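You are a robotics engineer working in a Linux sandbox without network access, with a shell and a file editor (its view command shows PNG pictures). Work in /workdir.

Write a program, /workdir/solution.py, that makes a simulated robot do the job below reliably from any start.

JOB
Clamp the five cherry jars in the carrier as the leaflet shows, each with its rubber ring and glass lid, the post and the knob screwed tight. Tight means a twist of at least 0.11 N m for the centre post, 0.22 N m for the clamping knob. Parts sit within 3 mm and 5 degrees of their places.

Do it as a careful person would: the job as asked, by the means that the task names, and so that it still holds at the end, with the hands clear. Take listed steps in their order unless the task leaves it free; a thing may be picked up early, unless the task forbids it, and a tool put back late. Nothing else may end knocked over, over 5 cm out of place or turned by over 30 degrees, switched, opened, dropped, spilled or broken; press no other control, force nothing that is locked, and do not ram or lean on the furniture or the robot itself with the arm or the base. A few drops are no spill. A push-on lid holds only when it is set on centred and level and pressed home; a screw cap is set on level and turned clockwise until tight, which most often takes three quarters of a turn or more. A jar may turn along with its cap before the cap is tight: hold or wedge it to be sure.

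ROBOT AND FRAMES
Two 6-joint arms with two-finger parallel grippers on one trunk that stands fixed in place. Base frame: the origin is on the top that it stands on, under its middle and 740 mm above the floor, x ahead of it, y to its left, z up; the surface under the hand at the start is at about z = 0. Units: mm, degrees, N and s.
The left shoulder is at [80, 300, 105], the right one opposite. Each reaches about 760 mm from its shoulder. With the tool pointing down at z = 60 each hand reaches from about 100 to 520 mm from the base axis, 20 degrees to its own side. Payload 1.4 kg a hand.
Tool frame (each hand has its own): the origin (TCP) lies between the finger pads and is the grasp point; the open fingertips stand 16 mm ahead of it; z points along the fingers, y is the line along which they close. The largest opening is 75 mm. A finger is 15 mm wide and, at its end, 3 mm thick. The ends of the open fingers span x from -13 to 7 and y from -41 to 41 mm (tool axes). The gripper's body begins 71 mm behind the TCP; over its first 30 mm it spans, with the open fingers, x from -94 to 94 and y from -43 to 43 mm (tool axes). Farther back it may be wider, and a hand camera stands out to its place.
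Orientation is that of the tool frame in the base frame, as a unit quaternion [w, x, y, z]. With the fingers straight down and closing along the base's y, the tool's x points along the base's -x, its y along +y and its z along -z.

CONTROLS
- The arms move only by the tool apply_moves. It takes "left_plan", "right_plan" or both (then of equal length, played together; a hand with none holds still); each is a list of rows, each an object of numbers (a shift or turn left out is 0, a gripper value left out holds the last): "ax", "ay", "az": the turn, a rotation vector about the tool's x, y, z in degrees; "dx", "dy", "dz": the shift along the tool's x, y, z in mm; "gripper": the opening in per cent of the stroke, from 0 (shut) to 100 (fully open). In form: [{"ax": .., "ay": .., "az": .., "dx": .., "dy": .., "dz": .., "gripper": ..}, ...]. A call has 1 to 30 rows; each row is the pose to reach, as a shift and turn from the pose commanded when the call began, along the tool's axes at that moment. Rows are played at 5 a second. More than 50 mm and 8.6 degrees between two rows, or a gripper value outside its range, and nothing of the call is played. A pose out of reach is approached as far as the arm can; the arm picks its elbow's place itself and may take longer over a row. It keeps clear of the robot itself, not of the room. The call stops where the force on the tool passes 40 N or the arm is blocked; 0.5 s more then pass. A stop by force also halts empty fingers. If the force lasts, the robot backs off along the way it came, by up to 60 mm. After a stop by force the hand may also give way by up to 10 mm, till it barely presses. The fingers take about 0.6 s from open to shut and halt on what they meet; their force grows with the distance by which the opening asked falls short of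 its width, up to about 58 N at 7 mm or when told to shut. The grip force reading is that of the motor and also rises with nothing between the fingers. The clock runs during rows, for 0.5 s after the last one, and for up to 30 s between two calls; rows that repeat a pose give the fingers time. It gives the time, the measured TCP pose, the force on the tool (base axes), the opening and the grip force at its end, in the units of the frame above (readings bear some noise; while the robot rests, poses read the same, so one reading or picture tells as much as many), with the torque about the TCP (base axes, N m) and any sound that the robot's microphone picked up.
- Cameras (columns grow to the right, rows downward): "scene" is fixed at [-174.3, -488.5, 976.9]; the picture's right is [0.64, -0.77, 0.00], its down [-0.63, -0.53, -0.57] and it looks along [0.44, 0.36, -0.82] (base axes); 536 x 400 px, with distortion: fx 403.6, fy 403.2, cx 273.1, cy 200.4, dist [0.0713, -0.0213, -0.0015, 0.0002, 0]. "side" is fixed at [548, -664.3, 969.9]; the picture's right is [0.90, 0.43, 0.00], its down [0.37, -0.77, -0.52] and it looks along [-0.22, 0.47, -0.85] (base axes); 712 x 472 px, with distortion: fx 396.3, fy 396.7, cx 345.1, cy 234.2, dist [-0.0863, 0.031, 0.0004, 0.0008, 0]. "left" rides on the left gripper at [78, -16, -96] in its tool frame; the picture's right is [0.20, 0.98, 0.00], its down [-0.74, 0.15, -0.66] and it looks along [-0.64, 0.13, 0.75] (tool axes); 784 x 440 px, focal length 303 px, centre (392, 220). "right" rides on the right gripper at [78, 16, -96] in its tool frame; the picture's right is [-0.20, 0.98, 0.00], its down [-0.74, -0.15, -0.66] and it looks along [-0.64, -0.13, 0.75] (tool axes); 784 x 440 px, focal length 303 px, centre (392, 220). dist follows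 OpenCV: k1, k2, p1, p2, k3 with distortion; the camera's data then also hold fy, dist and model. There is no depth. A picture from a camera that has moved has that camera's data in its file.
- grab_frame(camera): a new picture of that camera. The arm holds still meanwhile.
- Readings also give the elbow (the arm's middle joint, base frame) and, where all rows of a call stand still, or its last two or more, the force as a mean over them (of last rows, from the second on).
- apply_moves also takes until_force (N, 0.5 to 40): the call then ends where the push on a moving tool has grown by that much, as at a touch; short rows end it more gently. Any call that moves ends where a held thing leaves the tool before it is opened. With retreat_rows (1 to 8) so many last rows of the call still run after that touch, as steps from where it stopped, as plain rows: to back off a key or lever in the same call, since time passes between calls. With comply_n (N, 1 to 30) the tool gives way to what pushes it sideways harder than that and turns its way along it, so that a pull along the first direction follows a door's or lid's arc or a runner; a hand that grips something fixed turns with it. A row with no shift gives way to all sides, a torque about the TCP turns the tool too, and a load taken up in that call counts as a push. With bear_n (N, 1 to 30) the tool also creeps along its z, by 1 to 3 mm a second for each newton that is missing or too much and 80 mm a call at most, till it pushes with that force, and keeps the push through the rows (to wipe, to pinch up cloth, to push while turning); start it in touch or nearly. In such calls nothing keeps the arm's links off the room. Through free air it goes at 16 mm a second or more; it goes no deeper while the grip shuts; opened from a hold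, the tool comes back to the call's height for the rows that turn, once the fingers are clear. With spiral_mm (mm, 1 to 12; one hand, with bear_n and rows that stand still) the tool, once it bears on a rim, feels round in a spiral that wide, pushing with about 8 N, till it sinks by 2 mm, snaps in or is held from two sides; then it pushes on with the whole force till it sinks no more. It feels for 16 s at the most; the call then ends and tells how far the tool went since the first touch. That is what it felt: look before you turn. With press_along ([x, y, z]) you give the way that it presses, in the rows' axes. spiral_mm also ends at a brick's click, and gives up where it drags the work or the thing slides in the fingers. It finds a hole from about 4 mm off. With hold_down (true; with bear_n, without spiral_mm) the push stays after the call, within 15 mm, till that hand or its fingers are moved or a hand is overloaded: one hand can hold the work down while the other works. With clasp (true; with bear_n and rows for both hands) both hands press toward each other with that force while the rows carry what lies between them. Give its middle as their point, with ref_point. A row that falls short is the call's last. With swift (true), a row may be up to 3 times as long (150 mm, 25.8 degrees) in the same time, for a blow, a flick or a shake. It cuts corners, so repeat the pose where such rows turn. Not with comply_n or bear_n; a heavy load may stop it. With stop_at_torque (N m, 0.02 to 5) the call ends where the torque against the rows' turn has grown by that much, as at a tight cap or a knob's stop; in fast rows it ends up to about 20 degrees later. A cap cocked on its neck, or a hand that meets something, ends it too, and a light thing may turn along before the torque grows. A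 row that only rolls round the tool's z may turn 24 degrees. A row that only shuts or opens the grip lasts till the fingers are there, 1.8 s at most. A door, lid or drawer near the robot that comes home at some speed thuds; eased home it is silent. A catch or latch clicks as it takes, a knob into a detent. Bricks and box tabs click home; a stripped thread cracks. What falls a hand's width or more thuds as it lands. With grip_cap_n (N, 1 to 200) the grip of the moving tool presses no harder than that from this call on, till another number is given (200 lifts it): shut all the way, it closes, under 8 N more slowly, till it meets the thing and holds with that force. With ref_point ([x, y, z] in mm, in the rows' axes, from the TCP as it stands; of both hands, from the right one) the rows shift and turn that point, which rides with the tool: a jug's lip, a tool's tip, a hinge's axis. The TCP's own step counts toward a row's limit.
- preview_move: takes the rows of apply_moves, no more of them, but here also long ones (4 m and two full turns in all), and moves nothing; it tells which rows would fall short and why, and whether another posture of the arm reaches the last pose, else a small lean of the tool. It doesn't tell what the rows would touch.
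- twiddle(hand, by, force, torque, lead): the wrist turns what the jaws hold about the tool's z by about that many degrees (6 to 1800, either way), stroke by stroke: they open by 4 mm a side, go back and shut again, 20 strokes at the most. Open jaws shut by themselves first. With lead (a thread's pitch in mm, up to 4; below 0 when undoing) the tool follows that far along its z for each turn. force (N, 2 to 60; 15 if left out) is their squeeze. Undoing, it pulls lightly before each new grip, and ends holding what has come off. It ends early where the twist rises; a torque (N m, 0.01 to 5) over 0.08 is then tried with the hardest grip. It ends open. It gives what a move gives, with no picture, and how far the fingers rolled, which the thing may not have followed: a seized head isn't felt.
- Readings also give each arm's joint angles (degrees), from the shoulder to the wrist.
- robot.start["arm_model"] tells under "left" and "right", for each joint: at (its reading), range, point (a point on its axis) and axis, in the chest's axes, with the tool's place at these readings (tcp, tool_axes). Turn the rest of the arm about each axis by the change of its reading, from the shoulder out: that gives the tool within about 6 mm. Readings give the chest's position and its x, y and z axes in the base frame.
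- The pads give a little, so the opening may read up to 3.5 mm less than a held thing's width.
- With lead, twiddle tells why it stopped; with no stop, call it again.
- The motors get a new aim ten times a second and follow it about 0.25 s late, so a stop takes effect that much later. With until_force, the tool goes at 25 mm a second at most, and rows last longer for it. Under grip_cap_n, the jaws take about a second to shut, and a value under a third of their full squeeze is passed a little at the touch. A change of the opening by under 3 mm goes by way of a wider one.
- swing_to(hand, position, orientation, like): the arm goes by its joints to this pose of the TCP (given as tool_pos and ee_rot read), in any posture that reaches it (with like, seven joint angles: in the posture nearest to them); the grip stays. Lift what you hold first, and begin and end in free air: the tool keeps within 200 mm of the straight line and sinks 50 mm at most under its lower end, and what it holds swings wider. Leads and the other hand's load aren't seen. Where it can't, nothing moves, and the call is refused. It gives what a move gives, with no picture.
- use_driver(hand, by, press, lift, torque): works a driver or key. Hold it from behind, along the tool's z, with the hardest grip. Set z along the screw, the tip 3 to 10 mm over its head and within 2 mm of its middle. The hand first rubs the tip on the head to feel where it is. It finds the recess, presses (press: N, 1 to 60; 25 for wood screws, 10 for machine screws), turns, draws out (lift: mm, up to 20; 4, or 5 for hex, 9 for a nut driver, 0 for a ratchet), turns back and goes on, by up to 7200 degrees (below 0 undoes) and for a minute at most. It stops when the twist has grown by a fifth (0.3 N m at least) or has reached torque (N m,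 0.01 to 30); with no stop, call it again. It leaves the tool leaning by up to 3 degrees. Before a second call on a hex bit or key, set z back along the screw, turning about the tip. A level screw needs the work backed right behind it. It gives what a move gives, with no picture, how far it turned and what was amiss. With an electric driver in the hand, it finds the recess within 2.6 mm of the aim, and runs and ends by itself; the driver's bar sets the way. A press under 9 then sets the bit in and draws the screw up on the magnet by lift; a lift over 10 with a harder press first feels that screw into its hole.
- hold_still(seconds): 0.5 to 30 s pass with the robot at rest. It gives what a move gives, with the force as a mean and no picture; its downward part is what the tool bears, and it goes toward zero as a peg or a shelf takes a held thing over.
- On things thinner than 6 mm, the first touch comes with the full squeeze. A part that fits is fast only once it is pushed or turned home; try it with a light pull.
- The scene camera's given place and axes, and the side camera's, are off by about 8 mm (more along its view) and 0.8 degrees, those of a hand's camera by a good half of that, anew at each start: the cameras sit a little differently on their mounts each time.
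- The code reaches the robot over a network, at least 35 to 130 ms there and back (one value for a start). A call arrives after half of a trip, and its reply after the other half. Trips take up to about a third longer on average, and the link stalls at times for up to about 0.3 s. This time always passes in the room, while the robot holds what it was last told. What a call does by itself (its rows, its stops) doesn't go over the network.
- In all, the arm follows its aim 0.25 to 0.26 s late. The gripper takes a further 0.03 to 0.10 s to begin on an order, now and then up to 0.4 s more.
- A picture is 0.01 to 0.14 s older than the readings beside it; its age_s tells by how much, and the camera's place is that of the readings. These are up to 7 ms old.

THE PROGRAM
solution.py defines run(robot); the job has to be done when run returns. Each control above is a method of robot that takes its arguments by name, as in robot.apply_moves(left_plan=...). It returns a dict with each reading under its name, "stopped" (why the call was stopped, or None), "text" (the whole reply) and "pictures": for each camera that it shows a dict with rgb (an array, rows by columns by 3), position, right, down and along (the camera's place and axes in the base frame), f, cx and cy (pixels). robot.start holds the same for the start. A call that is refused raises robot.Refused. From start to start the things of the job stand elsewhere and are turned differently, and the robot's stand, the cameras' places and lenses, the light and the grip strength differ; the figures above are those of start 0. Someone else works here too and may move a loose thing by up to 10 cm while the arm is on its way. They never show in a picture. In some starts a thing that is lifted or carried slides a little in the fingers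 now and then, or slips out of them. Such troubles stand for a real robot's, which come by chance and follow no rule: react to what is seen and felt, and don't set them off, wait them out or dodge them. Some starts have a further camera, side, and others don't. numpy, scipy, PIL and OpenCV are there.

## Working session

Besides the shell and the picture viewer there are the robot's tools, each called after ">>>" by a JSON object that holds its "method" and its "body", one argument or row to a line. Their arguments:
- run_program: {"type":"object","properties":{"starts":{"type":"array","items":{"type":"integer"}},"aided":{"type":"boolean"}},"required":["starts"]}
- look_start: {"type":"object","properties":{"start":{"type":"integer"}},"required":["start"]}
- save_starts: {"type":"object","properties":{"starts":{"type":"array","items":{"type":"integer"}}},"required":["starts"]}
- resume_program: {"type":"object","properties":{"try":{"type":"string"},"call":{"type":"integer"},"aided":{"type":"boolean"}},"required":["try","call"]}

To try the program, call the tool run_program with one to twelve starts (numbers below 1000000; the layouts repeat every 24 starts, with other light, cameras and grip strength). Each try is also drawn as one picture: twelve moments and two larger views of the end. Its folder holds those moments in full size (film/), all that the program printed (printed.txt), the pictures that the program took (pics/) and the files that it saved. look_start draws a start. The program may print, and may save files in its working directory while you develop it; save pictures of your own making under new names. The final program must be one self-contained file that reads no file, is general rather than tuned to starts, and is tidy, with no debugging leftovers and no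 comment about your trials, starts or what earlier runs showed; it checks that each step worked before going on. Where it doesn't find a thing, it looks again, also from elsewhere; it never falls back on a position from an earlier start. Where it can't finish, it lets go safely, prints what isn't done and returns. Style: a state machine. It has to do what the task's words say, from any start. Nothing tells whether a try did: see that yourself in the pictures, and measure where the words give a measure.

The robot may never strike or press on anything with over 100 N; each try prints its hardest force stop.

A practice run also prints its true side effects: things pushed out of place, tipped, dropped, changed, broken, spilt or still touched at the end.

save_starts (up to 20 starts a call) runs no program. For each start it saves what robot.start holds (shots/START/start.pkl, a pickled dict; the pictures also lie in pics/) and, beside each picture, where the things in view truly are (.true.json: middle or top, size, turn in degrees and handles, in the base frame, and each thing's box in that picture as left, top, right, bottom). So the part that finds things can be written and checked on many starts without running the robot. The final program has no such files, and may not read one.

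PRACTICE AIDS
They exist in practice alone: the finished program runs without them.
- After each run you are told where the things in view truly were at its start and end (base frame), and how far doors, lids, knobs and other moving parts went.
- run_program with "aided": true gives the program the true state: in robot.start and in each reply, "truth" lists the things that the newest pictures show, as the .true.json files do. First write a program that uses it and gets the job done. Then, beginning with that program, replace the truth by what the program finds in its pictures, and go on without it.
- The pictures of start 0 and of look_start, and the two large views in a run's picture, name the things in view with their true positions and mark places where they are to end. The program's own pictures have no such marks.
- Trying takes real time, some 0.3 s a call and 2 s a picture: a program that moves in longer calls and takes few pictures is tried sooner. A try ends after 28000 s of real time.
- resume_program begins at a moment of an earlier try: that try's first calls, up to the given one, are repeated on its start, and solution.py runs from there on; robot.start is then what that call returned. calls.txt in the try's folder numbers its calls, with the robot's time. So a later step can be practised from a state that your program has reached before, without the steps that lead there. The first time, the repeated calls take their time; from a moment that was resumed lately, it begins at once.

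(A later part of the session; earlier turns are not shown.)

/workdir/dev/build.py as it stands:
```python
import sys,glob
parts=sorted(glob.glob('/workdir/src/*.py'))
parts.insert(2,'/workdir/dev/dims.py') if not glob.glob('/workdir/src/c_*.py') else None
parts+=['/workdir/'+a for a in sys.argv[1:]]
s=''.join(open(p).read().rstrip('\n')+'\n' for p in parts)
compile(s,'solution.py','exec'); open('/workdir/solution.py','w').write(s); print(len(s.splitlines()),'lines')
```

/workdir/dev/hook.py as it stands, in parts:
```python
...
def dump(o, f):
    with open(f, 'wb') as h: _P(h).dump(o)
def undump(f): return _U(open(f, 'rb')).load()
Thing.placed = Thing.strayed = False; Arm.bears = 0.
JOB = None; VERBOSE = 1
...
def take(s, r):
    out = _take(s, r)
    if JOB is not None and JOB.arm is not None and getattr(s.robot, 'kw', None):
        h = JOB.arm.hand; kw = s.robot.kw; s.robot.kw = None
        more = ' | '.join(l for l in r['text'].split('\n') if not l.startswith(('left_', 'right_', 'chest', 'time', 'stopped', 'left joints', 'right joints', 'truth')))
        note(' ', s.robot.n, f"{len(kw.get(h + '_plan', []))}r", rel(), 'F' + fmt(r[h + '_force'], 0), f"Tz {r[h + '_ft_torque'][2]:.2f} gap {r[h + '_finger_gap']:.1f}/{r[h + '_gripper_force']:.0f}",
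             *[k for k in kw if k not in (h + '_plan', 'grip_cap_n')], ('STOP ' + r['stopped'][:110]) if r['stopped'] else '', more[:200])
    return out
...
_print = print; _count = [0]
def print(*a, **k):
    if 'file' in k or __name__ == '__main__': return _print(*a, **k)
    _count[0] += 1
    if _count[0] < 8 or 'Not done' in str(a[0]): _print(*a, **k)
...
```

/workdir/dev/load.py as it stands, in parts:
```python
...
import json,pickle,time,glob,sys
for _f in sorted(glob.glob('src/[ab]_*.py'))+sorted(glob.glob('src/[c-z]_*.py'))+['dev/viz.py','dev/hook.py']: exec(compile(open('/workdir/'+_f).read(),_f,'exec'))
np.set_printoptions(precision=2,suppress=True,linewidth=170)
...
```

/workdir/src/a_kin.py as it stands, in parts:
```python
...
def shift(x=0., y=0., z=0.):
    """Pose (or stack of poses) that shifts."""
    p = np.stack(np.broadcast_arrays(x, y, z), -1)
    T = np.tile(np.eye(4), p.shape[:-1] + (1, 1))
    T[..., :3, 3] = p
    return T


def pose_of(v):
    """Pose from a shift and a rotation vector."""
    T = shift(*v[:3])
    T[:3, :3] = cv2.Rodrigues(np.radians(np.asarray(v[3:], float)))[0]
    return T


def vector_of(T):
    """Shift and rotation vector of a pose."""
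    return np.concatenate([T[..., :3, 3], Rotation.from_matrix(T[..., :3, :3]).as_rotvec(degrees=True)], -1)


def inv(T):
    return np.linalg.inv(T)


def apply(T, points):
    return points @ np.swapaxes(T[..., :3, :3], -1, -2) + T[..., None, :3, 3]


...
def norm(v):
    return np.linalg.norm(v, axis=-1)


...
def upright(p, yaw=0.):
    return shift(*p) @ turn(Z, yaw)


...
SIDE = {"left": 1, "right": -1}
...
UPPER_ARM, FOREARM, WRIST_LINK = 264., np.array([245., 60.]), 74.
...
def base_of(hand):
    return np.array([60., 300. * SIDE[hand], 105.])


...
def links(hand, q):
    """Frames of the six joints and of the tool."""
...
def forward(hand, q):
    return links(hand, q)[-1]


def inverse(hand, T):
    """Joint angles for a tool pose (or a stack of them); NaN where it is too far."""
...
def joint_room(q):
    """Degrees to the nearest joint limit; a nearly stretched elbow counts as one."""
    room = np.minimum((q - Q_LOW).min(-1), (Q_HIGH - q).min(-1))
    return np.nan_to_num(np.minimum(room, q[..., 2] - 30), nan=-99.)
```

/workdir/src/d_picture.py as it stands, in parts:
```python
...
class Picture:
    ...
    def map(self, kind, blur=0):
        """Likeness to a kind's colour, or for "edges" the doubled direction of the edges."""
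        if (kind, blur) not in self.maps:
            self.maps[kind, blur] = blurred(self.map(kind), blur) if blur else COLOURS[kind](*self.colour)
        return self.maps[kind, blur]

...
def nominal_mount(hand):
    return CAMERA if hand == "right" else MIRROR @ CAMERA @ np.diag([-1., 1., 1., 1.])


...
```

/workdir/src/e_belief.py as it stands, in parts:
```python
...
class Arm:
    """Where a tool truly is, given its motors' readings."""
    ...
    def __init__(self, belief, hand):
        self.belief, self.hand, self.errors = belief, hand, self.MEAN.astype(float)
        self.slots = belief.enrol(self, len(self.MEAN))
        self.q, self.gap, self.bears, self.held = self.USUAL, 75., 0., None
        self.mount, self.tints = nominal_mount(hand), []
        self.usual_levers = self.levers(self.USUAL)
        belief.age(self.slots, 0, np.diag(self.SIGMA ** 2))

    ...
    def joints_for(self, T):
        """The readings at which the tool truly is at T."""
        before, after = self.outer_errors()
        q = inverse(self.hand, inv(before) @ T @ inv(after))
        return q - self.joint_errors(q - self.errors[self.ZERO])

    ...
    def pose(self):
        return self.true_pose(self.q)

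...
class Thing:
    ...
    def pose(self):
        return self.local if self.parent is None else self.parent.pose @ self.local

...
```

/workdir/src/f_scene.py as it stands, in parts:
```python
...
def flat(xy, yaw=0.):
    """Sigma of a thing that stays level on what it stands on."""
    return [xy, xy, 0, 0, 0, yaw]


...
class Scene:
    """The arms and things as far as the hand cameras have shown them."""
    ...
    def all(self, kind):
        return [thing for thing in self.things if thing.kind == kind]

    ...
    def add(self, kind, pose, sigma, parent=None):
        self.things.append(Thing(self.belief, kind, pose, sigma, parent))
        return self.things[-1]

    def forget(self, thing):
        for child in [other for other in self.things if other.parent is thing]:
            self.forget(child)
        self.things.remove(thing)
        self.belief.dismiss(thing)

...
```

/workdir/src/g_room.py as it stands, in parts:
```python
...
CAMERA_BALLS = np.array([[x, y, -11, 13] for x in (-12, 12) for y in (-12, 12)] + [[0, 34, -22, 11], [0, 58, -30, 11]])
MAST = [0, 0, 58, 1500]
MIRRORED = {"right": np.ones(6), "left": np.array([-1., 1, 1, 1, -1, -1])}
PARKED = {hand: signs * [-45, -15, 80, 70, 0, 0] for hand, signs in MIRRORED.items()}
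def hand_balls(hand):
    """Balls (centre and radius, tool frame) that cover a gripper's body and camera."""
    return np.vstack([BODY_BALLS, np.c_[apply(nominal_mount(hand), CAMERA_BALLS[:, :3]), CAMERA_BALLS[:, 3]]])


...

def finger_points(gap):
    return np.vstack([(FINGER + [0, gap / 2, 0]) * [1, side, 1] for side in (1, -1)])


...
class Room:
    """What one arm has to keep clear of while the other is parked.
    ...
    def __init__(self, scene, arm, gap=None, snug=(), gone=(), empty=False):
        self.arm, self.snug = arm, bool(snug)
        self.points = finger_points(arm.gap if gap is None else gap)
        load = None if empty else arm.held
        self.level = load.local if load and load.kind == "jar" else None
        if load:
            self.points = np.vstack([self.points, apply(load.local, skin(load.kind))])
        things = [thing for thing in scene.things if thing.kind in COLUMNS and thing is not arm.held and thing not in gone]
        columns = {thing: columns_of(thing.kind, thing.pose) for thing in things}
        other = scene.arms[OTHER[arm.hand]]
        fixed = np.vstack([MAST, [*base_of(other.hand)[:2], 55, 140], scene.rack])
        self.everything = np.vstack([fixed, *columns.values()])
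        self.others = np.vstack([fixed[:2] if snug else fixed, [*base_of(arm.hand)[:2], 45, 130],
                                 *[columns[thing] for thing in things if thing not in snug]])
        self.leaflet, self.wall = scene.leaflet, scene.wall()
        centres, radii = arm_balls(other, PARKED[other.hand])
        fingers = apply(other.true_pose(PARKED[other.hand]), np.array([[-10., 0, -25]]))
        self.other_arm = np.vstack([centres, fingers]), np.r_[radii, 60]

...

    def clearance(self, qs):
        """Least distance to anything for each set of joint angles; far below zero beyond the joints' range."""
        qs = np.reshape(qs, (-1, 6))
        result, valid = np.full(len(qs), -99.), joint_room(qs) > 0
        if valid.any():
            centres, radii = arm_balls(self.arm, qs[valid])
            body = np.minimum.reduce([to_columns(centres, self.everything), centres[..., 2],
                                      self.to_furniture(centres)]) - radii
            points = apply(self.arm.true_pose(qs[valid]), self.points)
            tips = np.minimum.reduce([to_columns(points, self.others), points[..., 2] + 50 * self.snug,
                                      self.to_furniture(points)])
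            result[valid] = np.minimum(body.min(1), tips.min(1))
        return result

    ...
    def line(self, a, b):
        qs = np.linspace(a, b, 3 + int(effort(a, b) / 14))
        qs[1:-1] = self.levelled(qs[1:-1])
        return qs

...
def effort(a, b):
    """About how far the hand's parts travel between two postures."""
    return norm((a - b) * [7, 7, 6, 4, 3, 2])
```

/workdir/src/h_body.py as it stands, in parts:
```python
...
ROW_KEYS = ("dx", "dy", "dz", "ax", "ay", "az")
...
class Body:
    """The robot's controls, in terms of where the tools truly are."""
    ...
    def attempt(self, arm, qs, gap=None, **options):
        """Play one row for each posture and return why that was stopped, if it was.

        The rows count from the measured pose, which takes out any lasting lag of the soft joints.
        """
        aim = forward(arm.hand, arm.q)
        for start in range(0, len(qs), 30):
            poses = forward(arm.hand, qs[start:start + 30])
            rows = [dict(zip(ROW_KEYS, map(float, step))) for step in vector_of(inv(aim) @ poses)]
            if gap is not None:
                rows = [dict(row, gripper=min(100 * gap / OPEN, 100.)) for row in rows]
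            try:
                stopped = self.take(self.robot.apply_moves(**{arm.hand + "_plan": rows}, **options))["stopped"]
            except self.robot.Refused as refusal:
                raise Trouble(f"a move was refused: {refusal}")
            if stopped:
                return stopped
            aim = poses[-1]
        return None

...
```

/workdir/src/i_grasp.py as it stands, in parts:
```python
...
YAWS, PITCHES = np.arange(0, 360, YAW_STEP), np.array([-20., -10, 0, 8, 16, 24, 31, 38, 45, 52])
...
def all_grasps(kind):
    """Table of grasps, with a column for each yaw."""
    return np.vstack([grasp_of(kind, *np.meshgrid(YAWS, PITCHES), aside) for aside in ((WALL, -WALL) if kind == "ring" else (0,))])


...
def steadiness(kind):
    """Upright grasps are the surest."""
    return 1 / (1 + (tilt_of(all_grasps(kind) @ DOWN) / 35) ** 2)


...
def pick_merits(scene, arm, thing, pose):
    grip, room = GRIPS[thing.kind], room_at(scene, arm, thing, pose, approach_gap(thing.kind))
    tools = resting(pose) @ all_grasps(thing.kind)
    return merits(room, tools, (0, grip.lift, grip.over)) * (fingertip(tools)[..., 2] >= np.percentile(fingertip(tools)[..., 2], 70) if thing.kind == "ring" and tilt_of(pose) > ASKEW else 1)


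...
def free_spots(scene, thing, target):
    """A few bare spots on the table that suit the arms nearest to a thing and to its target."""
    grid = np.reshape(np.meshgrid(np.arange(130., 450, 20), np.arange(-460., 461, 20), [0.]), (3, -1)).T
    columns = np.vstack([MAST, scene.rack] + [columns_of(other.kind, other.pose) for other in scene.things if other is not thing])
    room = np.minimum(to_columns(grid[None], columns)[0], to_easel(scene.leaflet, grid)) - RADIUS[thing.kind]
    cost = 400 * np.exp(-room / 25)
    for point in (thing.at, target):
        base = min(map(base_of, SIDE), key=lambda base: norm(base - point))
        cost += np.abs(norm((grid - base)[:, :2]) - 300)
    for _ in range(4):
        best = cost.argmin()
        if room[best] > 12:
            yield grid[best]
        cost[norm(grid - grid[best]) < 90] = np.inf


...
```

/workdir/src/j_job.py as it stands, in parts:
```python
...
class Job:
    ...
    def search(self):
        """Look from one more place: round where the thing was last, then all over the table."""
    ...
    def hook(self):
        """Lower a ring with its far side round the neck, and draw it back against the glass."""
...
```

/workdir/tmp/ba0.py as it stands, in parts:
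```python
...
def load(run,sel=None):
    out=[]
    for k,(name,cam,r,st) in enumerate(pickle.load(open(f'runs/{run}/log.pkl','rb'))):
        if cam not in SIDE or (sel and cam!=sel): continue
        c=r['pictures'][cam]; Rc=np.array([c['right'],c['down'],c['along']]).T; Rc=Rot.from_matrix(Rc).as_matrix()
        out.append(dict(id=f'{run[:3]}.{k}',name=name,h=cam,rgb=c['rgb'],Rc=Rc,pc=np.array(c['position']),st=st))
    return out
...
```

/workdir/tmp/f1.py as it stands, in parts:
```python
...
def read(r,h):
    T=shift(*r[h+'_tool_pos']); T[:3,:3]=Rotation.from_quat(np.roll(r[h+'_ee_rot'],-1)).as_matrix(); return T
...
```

```bash
cd /workdir && cat > tmp/n4.py <<'E'
exec(open('dev/load.py').read())
seen={}
for s in range(24):
    d={}
    for f in glob.glob(f'shots/{s}/pics/*.true.json')+glob.glob(f'shots/{s}/*.true.json'):
        j=json.load(open(f)); j=j if isinstance(j,list) else j.get('things',j)
        for t in j: d[t['name'],round(t['centre'][0]/5),round(t['centre'][1]/5)]=t
    out=[]
    for n,t in d.items():
        p=np.array(t['centre'][:2]); r=min(norm(p-base_of(h)[:2]) for h in SIDE)
        if r<165: out.append(f"{n[0].split()[-1]}{p.round(0)} r{r:.0f}")
    print(s,len(d),out)
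E
timeout 100 python tmp/n4.py
cat > tmp/n5.py <<'E'
exec(open('dev/load.py').read())
from scipy.optimize import minimize
Q,B=pickle.load(open('tmp/selfcol.pkl','rb'))
fr=links('right',Q); T=fr[6]
keep=(T[:,2,3]>-10)&(norm(T[:,:2,3])>170)&(Q[:,2]>118)
Q,B=Q[keep],B[keep]; fr=links('right',Q); T=fr[6]; print(len(Q),B.sum())
base=base_of('right'); hb=hand_balls('right')
def seg(P,a,b):
    d=(b-a)[:,None]; t=np.clip(((P-a[:,None])*d).sum(-1)/(d*d).sum(-1),0,1)
    return norm(P-a[:,None]-t[...,None]*d)
def box(P,lo,hi):
    d=np.maximum(lo-P,P-hi); return norm(np.maximum(d,0))+np.minimum(d.max(-1),0)
sh,el=fr[1][:,:3,3],fr[2][:,:3,3]
C=apply(T,hb[:,:3]); R=hb[:,3]; F=apply(T,finger_points(75.))
foot=np.tile(base*[1,1,0],(len(Q),1)); top=np.tile(base,(len(Q),1))
lo,hi=np.array([24,-400,-50.]),np.array([96,-200,20.])
feat={}
feat['body-base']=(seg(C[:,:12],foot,top)-R[:12]).min(1)
feat['cam-base']=(seg(C[:,15:],foot,top)-R[15:]).min(1)
feat['cam-up']=(seg(C[:,15:],sh,el)-R[15:]).min(1)
feat['fing-base']=seg(F,foot,top).min(1)
feat['fing-up']=seg(F,sh,el).min(1)
feat['fing-plate']=box(F,lo,hi).min(1)
feat['cam-plate']=(box(C[:,15:],lo,hi)-R[15:]).min(1)
feat['body-plate']=(box(C[:,:12],lo,hi)-R[:12]).min(1)
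for k,v in feat.items(): print(k,'good min',np.sort(v[~B])[:8].round(0),'bad pct',np.percentile(v[B],[0,10,25,50,75,90,100]).round(0))
names=list(feat); M=np.array([feat[k] for k in names]).T
lo=M[~B].min(0)
marg=(M-lo).min(1)
print('bad margin',np.percentile(marg[B],[0,10,25,50,75,90,95,100]).round(1))
for i in np.flatnonzero(B)[np.argsort(-marg[B])][:25]: print(Q[i].round(0),(M[i]-lo).round(0),T[i,:3,3].round(0))
for m in (5,10,15,20,25): print(m,(marg[~B]<m).sum())
E
timeout 100 python tmp/n5.py
```

```text
0 16 ['lid[ 162. -372.] r125', 'jar[180. 327.] r123', 'lid[ 150. -226.] r117']
1 16 ['lid[ 185. -259.] r132', 'jar[131. 442.] r159']
2 16 ['jar[218. 310.] r158']
3 16 []
4 16 []
5 16 ['jar[ 27. 147.] r157', 'jar[205. 320.] r146']
6 16 ['jar[154. 433.] r163']
7 16 ['jar[169. 213.] r139']
8 16 ['jar[218. 325.] r160', 'lid[ 170. -254.] r119']
9 16 ['jar[126. 168.] r148']
10 16 ['lid[ 153. -189.] r145', 'jar[125. 167.] r148', 'lid[ 149. -411.] r142']
11 16 ['jar[ 87. 163.] r140', 'jar[211. 239.] r163', 'lid[  44. -159.] r142']
12 16 []
13 16 []
14 16 []
15 16 ['jar[114. 160.] r150', 'lid[ 163. -258.] r111', 'lid[ 188. -374.] r148']
16 16 ['lid[ 149. -195.] r138', 'jar[178. 350.] r128']
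17 16 ['jar[187. 238.] r141']
18 16 ['jar[184. 240.] r138', 'lid[ 215. -336.] r159']
19 16 []
20 16 []
21 16 ['lid[ 173. -387.] r143', 'jar[174. 304.] r114', 'lid[ 152. -174.] r156']
22 16 ['jar[203. 378.] r163', 'jar[115. 420.] r132']
23 16 []
2232 171
body-base good min [63. 64. 64. 72. 72. 74. 74. 74.] bad pct [  7.  61.  82.  93. 112. 138. 166.]
cam-base good min [44. 45. 46. 47. 47. 47. 49. 51.] bad pct [ -5.  45.  63. 110. 149. 187. 224.]
cam-up good min [20. 20. 21. 23. 23. 23. 24. 24.] bad pct [ -4.  19.  35.  87. 131. 169. 210.]
fing-base good min [39. 41. 47. 47. 47. 48. 51. 51.] bad pct [  2.  34.  54.  62.  84. 111. 172.]
fing-up good min [44. 44. 46. 46. 46. 46. 47. 47.] bad pct [ 28.  38.  42.  51.  76. 101. 153.]
fing-plate good min [-6. -3. -3. -2.  3.  4.  5.  6.] bad pct [-34.  -6.  11.  29.  54.  73. 138.]
cam-plate good min [11. 22. 26. 26. 27. 29. 32. 34.] bad pct [ -5.  57.  87. 129. 163. 181. 235.]
body-plate good min [31. 32. 35. 39. 40. 42. 44. 44.] bad pct [-21.  30.  62.  92. 118. 140. 187.]
bad margin [-56.1  -9.4  -5.7  -0.7   5.3  15.8  20.1  37.9]
[ 79.  -2. 128.  80. -18. -94.] [ 75. 126. 134.  58.  43.  38. 117.  83.] [  76. -160.   52.]
[-51.  18. 125.  79.  19.  34.] [ 89.  68.  56.  66.  58.  36. 120.  65.] [ 107. -405.   42.]
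[ 79. -13. 140.  66.   7. -82.] [ 49. 124. 132.  52.  28.  35. 151.  55.] [ 146. -180.   36.]
[ 64. -11. 145.  48. -25. -62.] [62. 55. 73. 69. 50. 28. 49. 28.] [  98. -140.   -2.]
[-59. -18. 150.  46.  32. -47.] [ 49.  59.  69.  59.  42.  34. 100.  27.] [  31. -477.   37.]
[-66. -13. 148.  47.  -5. 101.] [ 59. 177. 183.  68.  52.  28. 163.  21.] [ 184. -441.   -3.]
[  24.  -31.  155.   52.  -23. -111.] [ 23. 117. 127.  37.  21.  37. 124.  38.] [ 189. -211.    4.]
[ 54. -33. 150.  55. -10. -88.] [ 32.  95. 106.  44.  20.  27. 122.  48.] [ 160. -184.   25.]
[ 47. -20. 145.  37. -17.  -6.] [102.  20.  29. 133. 110.  97.  38.  75.] [ 162. -126.   26.]
[-67.   3. 128.  77.  -6.   5.] [ 78.  60.  20.  53.  45.  32. 152.  78.] [ 123. -392.   64.]
[-73.  16. 122.  82.  -0.  -1.] [ 96.  78.  19.  64.  55.  33. 151.  75.] [  94. -406.   60.]
[ 31.  23. 128.  76. -14.  57.] [ 81. 159. 143.  55.  49.  18. 134.  65.] [ 120. -177.   25.]
[ 74.  18. 125.  76.   8.  54.] [ 86. 118. 119.  49.  50.  18.  95.  56.] [  84. -178.   21.]
[-21.  23. 135.  76.  12. -90.] [ 45. 158. 156.  37.  19.  17. 116.  49.] [ 112. -405.   10.]
[  47.  -10.  148.   58.    7. -102.] [ 28. 142. 151.  32.  17.  44. 164.  22.] [ 197. -249.   -3.]
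[ 75. -25. 142.  65.  -5. -81.] [ 37.  98. 110.  42.  18.  17. 132.  65.] [ 124. -176.   42.]
[ 72. -22. 138.  71.  -8.  62.] [ 41. 121. 126.  39.  16.  40. 152.  81.] [  39. -168.   69.]
[ 41. -36. 148.  37. -15. -11.] [ 88.  16.  23. 119.  96. 108.  46.  90.] [ 190. -140.   61.]
[ 52. -11. 138.  74.  14.  93.] [ 43. 133. 142.  37.  16.  19.  99.  63.] [ 131. -204.   35.]
[-52.  12. 128.  78.  -3.   4.] [ 79.  61.  15.  45.  45.  23. 146.  63.] [ 128. -371.   52.]
[-74. -36. 155.  53. -22.  98.] [ 17. 143. 153.  28.  14.  43. 181.  24.] [ 200. -411.   45.]
[ 44.  10. 142.  65.  33. -16.] [ 31.  25.  14.  28.  18.  47. 116.  32.] [ 184. -321.   37.]
[-75. -36. 142.  66.   8.  27.] [27. 14. 29. 46. 23. 33. 97. 82.] [  85. -408.   61.]
[ 43.  -9. 135.  57. -11. -10.] [ 91.  13.  15. 114.  90.  55.  90.  80.] [ 158. -177.   35.]
[-21. -20. 140.  48. -23. -14.] [ 94.  12.  16. 121.  97. 144.  68. 118.] [ 248. -312.   47.]
5 45
10 98
15 168
20 253
25 331
```

```bash
cd /workdir && cat > tmp/n6.py <<'E'
exec(open('dev/load.py').read())
Q,B=pickle.load(open('tmp/selfcol.pkl','rb'))
fr=links('right',Q); T=fr[6]
keep=(T[:,2,3]>-10)&(norm(T[:,:2,3])>150)&(Q[:,2]>112)
Q,B=Q[keep],B[keep]; T=forward('right',Q)
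im=np.full((900,1500,3),255,np.uint8)
for k,(z0,z1) in enumerate(((-10,30),(30,70),(70,140))):
    def px(p): return int(500*k+100+1.8*(p[0]-60)), int(450-1.8*(p[1]+300))
    cv2.rectangle(im,px((24,-400)),px((96,-200)),(150,150,150),1)
    for r in (50,100,150,200): cv2.circle(im,px((60,-300)),int(1.8*r),(220,220,220),1)
    for q,b,t in zip(Q,B,T):
        if z0<t[2,3]<z1 and norm(t[:2,3]-[60,-300])<215:
            p=t[:3,3]; e=p+t[:3,0]*12
            col=(0,0,255) if b else (0,150,0)
            cv2.circle(im,px(p),3 if b else 2,col,-1); cv2.line(im,px(p),px(e),col,1)
cv2.imwrite('tmp/a.png',im)
E
timeout 100 python tmp/n6.py
```

```text
(no output)
```

View /workdir/tmp/a.png

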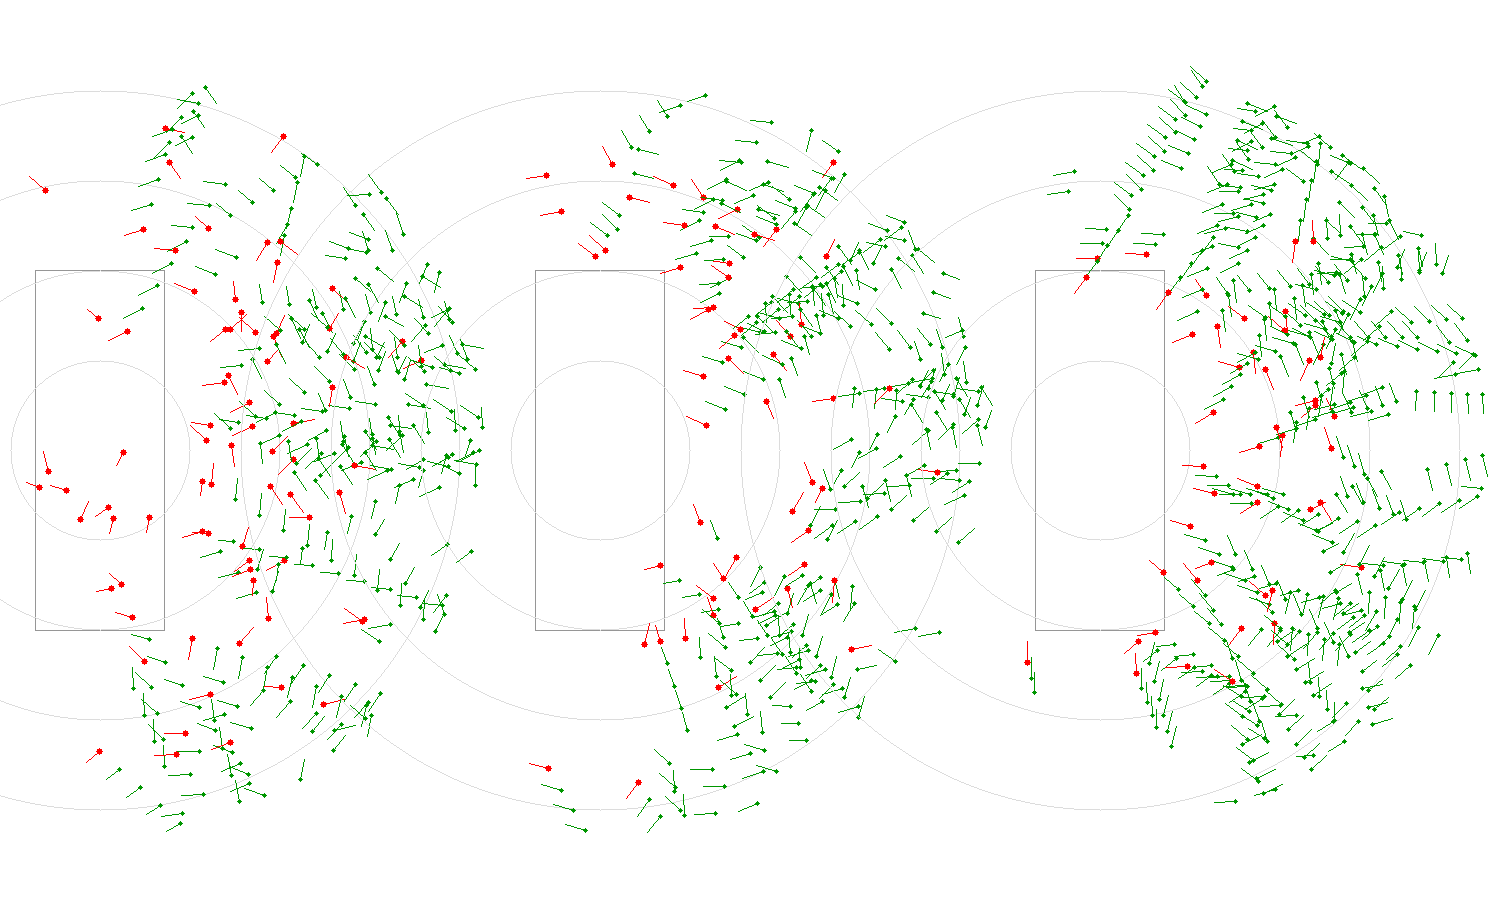

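```bash
cd /workdir && cat > tmp/n7.py <<'E'
exec(open('dev/load.py').read())
import collections,re
c=collections.Counter(); ex={}
for f in glob.glob('runs/0[12]*_start*/log.pkl'):
    try: L=pickle.load(open(f,'rb'))
    except Exception as e: continue
    for n,k,kw,r in L:
        if k!='apply_moves': continue
        more=[l for l in r['text'].split('\n') if not l.startswith(('left_','right_','chest','time','left joints','right joints','truth'))]
        key=(re.sub(r'[\d.-]+','N',str(r['stopped']))[:90], re.sub(r'(N, )+','',re.sub(r'[\d.-]+','N','|'.join(more)))[:200])
        c[key]+=1; ex[key]=(f,n,list(r.keys()),more)
for k,v in c.most_common(25): print(v,k,ex[k][:2])
print(ex[k][2])
E
timeout 200 python tmp/n7.py
```

```text
6403 ('None', '') ('runs/013_start0/log.pkl', 64)
483 ('None', 'stops so far: the hardest at N N') ('runs/020_start31/log.pkl', 631)
231 ('None', "right hand out of reach, approached as far as the arm can: row N (row N: the arm would meet the robot's body; short by N mm and N degrees)") ('runs/020_start25/log.pkl', 838)
113 ('None', "right hand out of reach, approached as far as the arm can: row N (row N: the arm would meet the robot's body; short by N mm and N degrees)|stops so far: the hardest at N N") ('runs/020_start32/log.pkl', 928)
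28 ('None', 'right hand out of reach, approached as far as the arm can: row N (row N: joint N at its end (N is at the shoulder); short by N mm and N degrees)') ('runs/019_start24/log.pkl', 323)
20 ('stopped in row N (left hand): the force on the tool passed its limit at N N (the readings ', 'stops so far: the hardest at N N|stopped in row N (left hand): the force on the tool passed its limit at N N (the readings are from after the stop); the commanded pose is now the measured one') ('runs/020_start31/log.pkl', 627)
16 ('None', "left hand out of reach, approached as far as the arm can: row N (row N: the arm would meet the robot's body; short by N mm and N degrees)") ('runs/020_start29/log.pkl', 230)
12 ('stopped in row N (left hand): the torque grew by the amount asked; the commanded pose is n', 'stopped in row N (left hand): the torque grew by the amount asked; the commanded pose is now the measured one') ('runs/020_start31/log.pkl', 133)
9 ('stopped in row N (right hand): the torque grew by the amount asked; the commanded pose is ', 'stopped in row N (right hand): the torque grew by the amount asked; the commanded pose is now the measured one') ('runs/020_start29/log.pkl', 125)
5 ('stopped in row N (left hand): the held thing left the tool; the commanded pose is now the ', 'stopped in row N (left hand): the held thing left the tool; the commanded pose is now the measured one') ('runs/015_start33/log.pkl', 61)
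1 ('stopped in row N (right hand): the force on the tool passed its limit at N N (the readings', 'stops so far: the hardest at N N|stopped in row N (right hand): the force on the tool passed its limit at N N (the readings are from after the stop); the commanded pose is now the measured one') ('runs/020_start29/log.pkl', 971)
1 ('None', 'the right tool went since the first touch: [N]') ('runs/013_start0/log.pkl', 66)
['stopped', 'text', 'time', 'left_tool_pos', 'left_ee_rot', 'left_force', 'left_mean force', 'left_ft_torque', 'left_finger_gap', 'left_gripper_force', 'left_joint angles', 'left_elbow', 'right_tool_pos', 'right_ee_rot', 'right_force', 'right_mean force', 'right_ft_torque', 'right_finger_gap', 'right_gripper_force', 'right_joint angles', 'right_elbow', "right joints allow a turn about the tool's z of", 'the right tool went since the first touch', 'chest position', 'chest axes', 'truth']
```

```bash
cd /workdir && cat > tmp/n8.py <<'E'
exec(open('dev/load.py').read())
import collections,re
Q,B=pickle.load(open('tmp/selfcol.pkl','rb'))
real=[]
for f in sorted(glob.glob('runs/020*_start*/log.pkl')):
    L=pickle.load(open(f,'rb')); prev=None; last=None
    for n,k,kw,r in L:
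        if k=='apply_moves' and 'out of reach' in r['text']:
            m=re.search(r'(\w+) hand out of reach.*?\(row (\d+): (.*?); short by ([\d.]+) mm and ([\d.]+)',r['text'])
            h=m.group(1); read=shift(*prev[h+'_tool_pos']); read[:3,:3]=Rotation.from_quat(np.roll(prev[h+'_ee_rot'],-1)).as_matrix()
            row=kw[h+'_plan'][int(m.group(2))-1]
            q=inverse(h,read@pose_of([row[a] for a in ROW_KEYS]))*MIRRORED[h]
            if last is None or norm(q-last)>12:
                print(f[5:16],n,h,q.round(0),m.group(3)[:25],m.group(4),m.group(5),forward('right',q)[:3,3].round(0)); last=q
                if 'body' in m.group(3): real.append(q)
        if k!='grab_frame': prev=r
pickle.dump(np.array(real),open('tmp/selfreal.pkl','wb'))
E
timeout 200 python tmp/n8.py | head -60
```

```text
020_start25 545 right [ 16. -20. 135.  65.  -1.   3.] the arm would meet the ro 7.0 1.0 [ 184. -259.   61.]
020_start29 227 left [ -8. -18. 134.  63.  -1.  -1.] the arm would meet the ro 3.0 0.0 [ 204. -320.   62.]
020_start32 614 right [ 17. -42. 138.  63.  -4. -10.] the arm would meet the ro 33.0 7.0 [ 192. -255.   97.]
020_start32 686 right [ 25. -42. 133.  71.  -2.  -4.] the arm would meet the ro 4.0 0.0 [ 172. -245.  117.]
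020_start32 910 right [ 41. -17. 138.  66.   3. -24.] the arm would meet the ro 8.0 0.0 [ 166. -242.   50.]
020_start34 555 right [-55. -20. 135.  62.   1.   2.] the arm would meet the ro 3.0 0.0 [ 143. -422.   62.]
```

```bash
cd /workdir && python - <<'E'
import re
p='src/g_room.py'; s=open(p).read()
s=s.replace('''MAST = [0, 0, 58, 1500]
''','''# The robot's mast, and each arm's foot with the plate under it, as columns.
TRUNK = np.array([[0, 0, 58, 1500]] + [[60, 300 * side + y, 60, 45 if y else 140]
                                       for side in (1, -1) for y in (-80, -40, 0, 40, 80)], float)
''')
s=s.replace('''        fixed = np.vstack([MAST, [*base_of(other.hand)[:2], 55, 140], scene.rack])
        self.everything = np.vstack([fixed, *columns.values()])
        self.others = np.vstack([fixed[:2] if snug else fixed, [*base_of(arm.hand)[:2], 45, 130],
                                 *[columns[thing] for thing in things if thing not in snug]])
''','''        self.everything = np.vstack([TRUNK, scene.rack, *columns.values()])
        self.others = np.vstack([TRUNK, scene.rack[:0 if snug else None], *[columns[thing] for thing in things if thing not in snug]])
''')
s=s.replace('''    def clearance(self, qs):
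        """Least distance to anything for each set of joint angles; far below zero beyond the joints' range."""
        qs = np.reshape(qs, (-1, 6))
        result, valid = np.full(len(qs), -99.), joint_room(qs) > 0
''','''    def clearance(self, qs):
        """Least distance to anything for each set of joint angles; far below zero where the arm cannot go."""
        qs = np.reshape(qs, (-1, 6))
        result = np.full(len(qs), -99.)
        valid = (joint_room(qs) > 0) & (effort(qs[:, None], self.arm.barred) > 60).all(1)
''')
s=s.replace('''            result[valid] = np.minimum(body.min(1), tips.min(1))
''','''            result[valid] = np.minimum.reduce([body.min(1), tips.min(1), to_upper_arm(self.arm.hand, qs[valid])])
''')
s=s.replace('''def finger_points(gap):''','''def to_upper_arm(hand, qs):
    """Distance from a gripper's body and camera to its own upper arm."""
    frames, balls = links(hand, qs), hand_balls(hand)
    centres = apply(inv(frames[1]) @ frames[6], balls[:, :3])
    centres[..., 2] -= np.clip(centres[..., 2], 0, UPPER_ARM)
    return (norm(centres) - balls[:, 3]).min(-1) - 38


def finger_points(gap):''')
open(p,'w').write(s)
p='src/i_grasp.py'; s=open(p).read()
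s=s.replace("np.vstack([MAST, scene.rack]","np.vstack([TRUNK, scene.rack]")
open(p,'w').write(s)
p='src/e_belief.py'; s=open(p).read()
s=s.replace("self.mount, self.tints = nominal_mount(hand), []","self.mount, self.tints, self.barred = nominal_mount(hand), [], np.zeros((0, 6))")
open(p,'w').write(s)
p='dev/hook.py'; s=open(p).read()
s=s.replace("Arm.bears = 0.","Arm.bears = 0.; Arm.barred = np.zeros((0, 6))")
open(p,'w').write(s)
E
cat > tmp/n9.py <<'E'
exec(open('dev/load.py').read())
Q,B=pickle.load(open('tmp/selfcol.pkl','rb')); real=pickle.load(open('tmp/selfreal.pkl','rb'))
sc=Scene(); arm=sc.arms['right']; arm.errors[:]=0
room=Room(sc,arm,75,snug=[1]); 
T=forward('right',Q); keep=T[:,2,3]>5; Q,B,T=Q[keep],B[keep],T[keep]
c=room.clearance(Q)
print('real',room.clearance(real))
print('bad passed',(c[B]>1.5).sum(),'of',B.sum(),np.sort(c[B])[::-1][:20].round(0)); print('good lost',(c[~B]<1.5).sum(),'of',(~B).sum())
for i in np.flatnonzero(B&(c>1.5)): print(Q[i].round(0),T[i,:3,3].round(0),c[i].round(0))
for kind,at in (('lid',(163,-258)),('lid',(150,-226)),('lid',(162,-372)),('lid',(170,-254)),('lid',(149,-195)),('lid',(149,-411)),('lid',(44,-159)),('jar',(174,-304)),('jar',(180,-327)),('jar',(115,-420)),('jar',(87,-163)),('jar',(27,-147)),('lid',(38,-118)),('lid',(92,-478))):
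    t=sc.add(kind,upright([*at,0]),flat(1))
    res=[]
    for a in sc.arms.values():
        m=pick_merits(sc,a,t,t.pose); i=np.unravel_index((m*steadiness(kind)).argmax(),m.shape)
        res.append(f'{a.hand} n={(m>0).sum()} best {m[i]:.2f} pitch {PITCHES[i[0]]} q {a.joints_for(t.pose@all_grasps(kind)[i]).round(0)}')
    print(kind,at,res[::-1]); sc.forget(t)
E
timeout 200 python tmp/n9.py
```

```text
real [-14.08  -8.82 -20.75 -16.03 -10.42  -9.08]
bad passed 10 of 145 [ 9.  7.  5.  4.  4.  4.  2.  2.  2.  2.  1.  1. -0. -0. -0. -0. -0. -1. -1. -1.]
good lost 300 of 3604
[ 73. -34. 130.  86.   4.  74.] [  59. -194.  116.] 2.0
[ 11.   2. 138.  81.  19. -81.] [ 164. -377.   61.] 4.0
[ 47. -20. 145.  37. -17.  -6.] [ 162. -126.   26.] 4.0
[ 24. -24. 142.  71.   8. 111.] [ 172. -230.   39.] 2.0
[ 15. -29. 150.  61.   5. -89.] [ 193. -324.   26.] 4.0
[ 72. -22. 138.  71.  -8.  62.] [  39. -168.   69.] 9.0
[-74. -36. 155.  53. -22.  98.] [ 200. -411.   45.] 7.0
[-51.  18. 125.  79.  19.  34.] [ 107. -405.   42.] 5.0
[ -18.  -41.  148.   65.   -5. -103.] [ 190. -373.   54.] 2.0
[ 79.  -2. 128.  80. -18. -94.] [  76. -160.   52.] 2.0
lid (163, -258) ['right n=15 best 0.88 pitch -10.0 q [  2. -15. 145.  58.  -5.  31.]', 'left n=5 best 0.53 pitch 45.0 q [-72.  51.  60.  39.  38.  48.]']
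lid (150, -226) ['right n=19 best 0.86 pitch 0.0 q [ 27. -24. 148.  56.   0.  34.]', 'left n=2 best 0.44 pitch 45.0 q [-71.  58.  45.  66.  45.  76.]']
lid (162, -372) ['right n=18 best 0.77 pitch -10.0 q [-10. -16. 146.  57.   7. -46.]', 'left n=0 best 0.00 pitch -20.0 q [nan nan nan nan nan nan]']
lid (170, -254) ['right n=24 best 0.95 pitch -10.0 q [  3. -13. 144.  58.  -5.  32.]', 'left n=7 best 0.66 pitch 38.0 q [-73.  56.  48.  51.  32.  50.]']
lid (149, -195) ['right n=44 best 0.96 pitch 0.0 q [ 40. -18. 144.  53.   0.  33.]', 'left n=25 best 0.67 pitch -20.0 q [ -69.   47.   68.   59.   20. -106.]']
lid (149, -411) ['right n=30 best 0.89 pitch 0.0 q [-38. -18. 145.  54.  -0. -46.]', 'left n=0 best 0.00 pitch -20.0 q [nan nan nan nan nan nan]']
lid (44, -159) ['right n=0 best 0.00 pitch -20.0 q [ 59. -13. 147.  56. -17.  57.]', 'left n=0 best 0.00 pitch -20.0 q [-80.  50.  63.  70.  21. -79.]']
jar (174, -304) ['right n=30 best 0.81 pitch -10.0 q [-18. -16. 138.  68.  -4.  25.]', 'left n=0 best 0.00 pitch -20.0 q [nan nan nan nan nan nan]']
jar (180, -327) ['right n=53 best 0.89 pitch 0.0 q [-24. -24. 140.  64.   0.  34.]', 'left n=2 best 0.21 pitch 52.0 q [-75.  54.  54.  21.  20.  16.]']
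jar (115, -420) ['right n=1 best 0.22 pitch -20.0 q [-50.  -1. 130.  70.   7. -20.]', 'left n=0 best 0.00 pitch -20.0 q [nan nan nan nan nan nan]']
jar (87, -163) ['right n=2 best 0.44 pitch -10.0 q [ 74.  -7. 131.  66.  -2.   9.]', 'left n=3 best 0.29 pitch 38.0 q [-82.  23.  98.  25.  20.  26.]']
jar (27, -147) ['right n=3 best 0.28 pitch 31.0 q [ 86. -37. 147.  56. -28. -62.]', 'left n=0 best 0.00 pitch -20.0 q [-82.  44.  65.  73.  21. -81.]']
lid (38, -118) ['right n=0 best 0.00 pitch -20.0 q [ 67.  -5. 141.  52. -18.  65.]', 'left n=0 best 0.00 pitch -20.0 q [-80.  39.  81.  63.  21. -79.]']
lid (92, -478) ['right n=73 best 0.94 pitch 0.0 q [-84.  -5. 135.  51.   0.  17.]', 'left n=0 best 0.00 pitch -20.0 q [nan nan nan nan nan nan]']
```

```bash
cd /workdir && cat tmp/p2.py; ls shots/11 shots/11/pics shots/20/pics; python - <<'E'
import cv2,numpy as np,glob
ims=[]
for s in (11,20,5):
    f=glob.glob(f'/workdir/shots/{s}/pics/*scene.png')[0]
    im=cv2.imread(f); ims.append(cv2.resize(im[100:400,0:400],None,fx=1.6,fy=1.6,interpolation=cv2.INTER_CUBIC))
cv2.imwrite('/workdir/tmp/a.png',np.hstack(ims))
E
```

```text
exec(open('dev/load.py').read())
for f in sorted(glob.glob('tmp/scene*.pkl'))[int(sys.argv[1])::2]:
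    sc=undump(f); out=[]; t0=time.time()
    for a in sc.arms.values(): a.q=PARKED[a.hand]
    if sc.one("stand") and not sc.one("post"): sc.add("post", shift(z=7), [.7, .7, .5, 1, 1, 17], sc.one("stand")).credit = 1
    for i in range(60):
        kind=next((k for k in STEPS if places_for(sc,k)),None)
        if not kind: break
        things=[t for t in sc.all(kind) if not t.placed]
        if not things:
            pl=places_for(sc,kind)[0]; t=sc.add(kind,pl.local,[1]*6,pl.holder); t.placed=True; out.append(kind+':none'); continue
        p=plan_for(sc,things,places_for(sc,kind))
        if p is None:
            out.append(kind.upper()+':FAIL'); pl=places_for(sc,kind)[0]; things[0].put(pl.local,[1]*6,pl.holder); things[0].placed=True; continue
        out.append(f"{kind[0]}{p.arm.hand[0].upper()}{np.degrees(np.arccos(-p.grasp[2,2])):.0f}{'>' if p.place.holder is None else ''}({p.merit*10:.0f})")
        p.thing.put(p.place.local,[1]*6,p.place.holder); p.thing.placed=p.place.holder is not None
    print(int(f[-6:-4])%24,fmt(sc.one('carrier').at[:2],0),f'{time.time()-t0:.0f}s',' '.join(out),flush=True)
shots/11:
pics
start.pkl

shots/11/pics:
000_left.json
000_left.png
000_left.true.json
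000_right.json
000_right.png
000_right.true.json
000_scene.json
000_scene.png
000_scene.true.json
000_side.json
000_side.png
000_side.true.json

shots/20/pics:
000_left.json
000_left.png
000_left.true.json
000_right.json
000_right.png
000_right.true.json
000_scene.json
000_scene.png
000_scene.true.json
000_side.json
000_side.png
000_side.true.json
```

View /workdir/tmp/a.png

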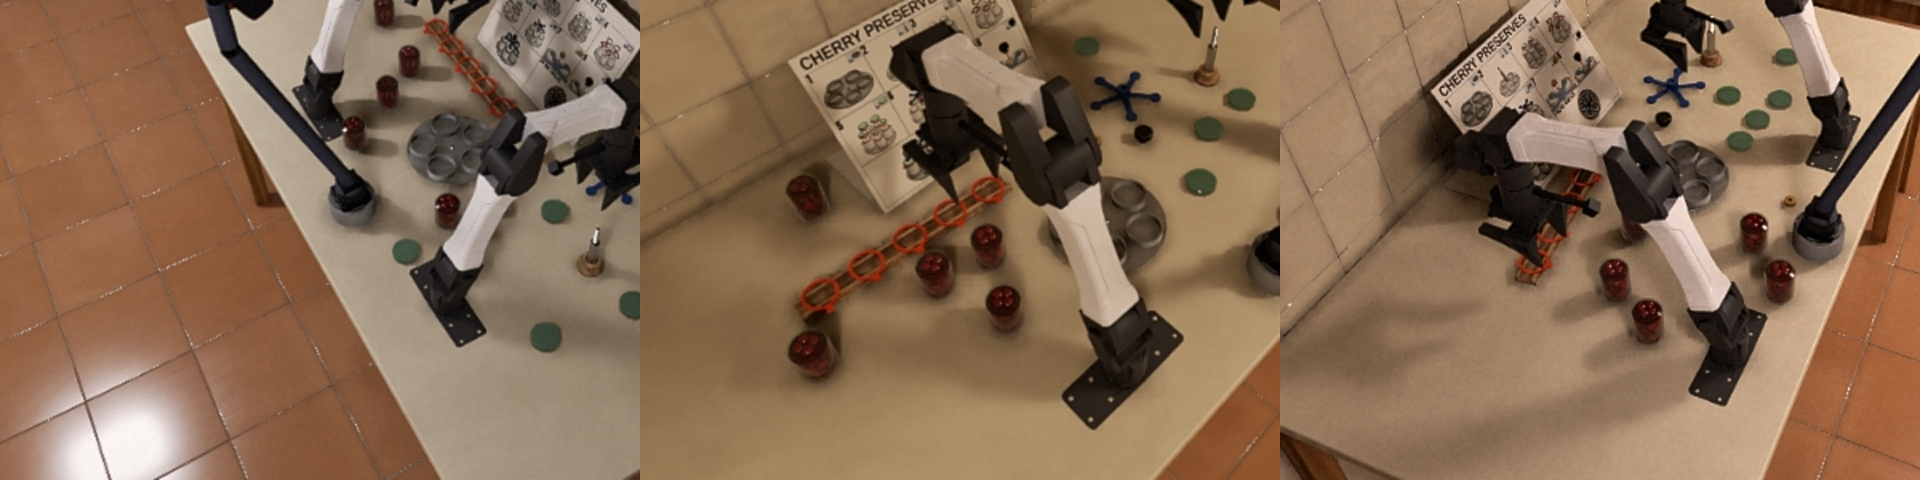

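```bash
cd /workdir && cat > dev/x3.py <<'E'
def run(robot):
    import re
    out=[]; sc=Scene(); b=Body(robot,sc); hand='right'; arm=sc.arms[hand]; aim=forward(hand,arm.q)
    for kind,at in (('lid',(44,-159)),('lid',(38,-118)),('jar',(27,-147)),('jar',(87,-163)),('jar',(115,-420)),('lid',(163,-258)),('lid',(162,-372)),('jar',(174,-304)),('washer',(70,-70)),('lid',(149,-411))):
        tools=(upright([*at,0])@all_grasps(kind)).reshape(-1,4,4); qs=inverse(hand,tools)
        for i in np.flatnonzero(joint_room(qs)>1.5):
            high=qs[i].copy(); high[2]-=30
            way=np.vstack([np.linspace(arm.q,high,4)[1:],np.linspace(high,qs[i],3)[1:]])
            if i%2: continue
            rows=[dict(zip(ROW_KEYS,map(float,s))) for s in vector_of(inv(aim)@forward(hand,way))]
            try: t=robot.preview_move(**{hand+'_plan':rows})['text']
            except robot.Refused as e: t='REFUSED '+str(e)
            out.append((kind,at,i,qs[i],t))
    pickle.dump(out,open('prev.pkl','wb')); _print(len(out))
E
python dev/build.py dev/hook.py dev/x3.py
```

```text
2117 lines
```

>>> {"method": "run_program", "body": {
  "starts": [24],
  "aided": true
}}

```text
start 24: the program ran to its end; ended at 128 s after 1470 calls; force stops 0; side effects: none; picture: runs/022_start24/film.png
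truly, at the start (base frame, mm): jar carrier middle [302.0, -48.0, 11.0], turned -80.0 degrees; cherry jar middle [366.0, 282.0, 38.0], turned 0.0 degrees; rubber ring middle [513.0, 394.0, 18.0], turned 176.0 degrees; glass lid middle [184.0, -499.0, 7.0], turned 73.0 degrees; cherry jar middle [248.0, 194.0, 38.0], turned 130.0 degrees; rubber ring middle [507.0, 314.0, 18.0], turned 176.0 degrees; glass lid middle [162.0, -372.0, 7.0], turned -24.0 degrees; cherry jar middle [692.0, 243.0, 38.0], turned -174.0 degrees; rubber ring middle [501.0, 234.0, 18.0], turned 176.0 degrees; glass lid middle [648.0, -426.0, 7.0], turned 36.0 degrees; cherry jar middle [180.0, 327.0, 38.0], turned -131.0 degrees; rubber ring middle [496.0, 154.0, 18.0], turned 176.0 degrees; glass lid middle [150.0, -226.0, 7.0], turned 71.0 degrees; cherry jar middle [196.0, 428.0, 38.0], turned 43.0 degrees; rubber ring middle [490.0, 75.0, 18.0], turned 176.0 degrees; glass lid middle [275.0, -353.0, 7.0], turned -73.0 degrees
truly, at the end (base frame, mm): jar carrier middle [302.0, -48.0, 11.0], turned -80.0 degrees; cherry jar middle [366.0, 282.0, 38.0], turned 0.0 degrees; rubber ring middle [513.0, 394.0, 18.0], turned 176.0 degrees; glass lid middle [184.0, -499.0, 7.0], turned 73.0 degrees; cherry jar middle [248.0, 194.0, 38.0], turned 130.0 degrees; rubber ring middle [507.0, 314.0, 18.0], turned 176.0 degrees; glass lid middle [162.0, -372.0, 7.0], turned -24.0 degrees; cherry jar middle [692.0, 243.0, 38.0], turned -174.0 degrees; rubber ring middle [501.0, 234.0, 18.0], turned 176.0 degrees; glass lid middle [648.0, -426.0, 7.0], turned 36.0 degrees; cherry jar middle [180.0, 327.0, 38.0], turned -131.0 degrees; rubber ring middle [496.0, 154.0, 18.0], turned 176.0 degrees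; glass lid middle [150.0, -226.0, 7.0], turned 71.0 degrees; cherry jar middle [196.0, 428.0, 38.0], turned 43.0 degrees; rubber ring middle [490.0, 75.0, 18.0], turned 176.0 degrees; glass lid middle [275.0, -353.0, 7.0], turned -73.0 degrees
1470
```

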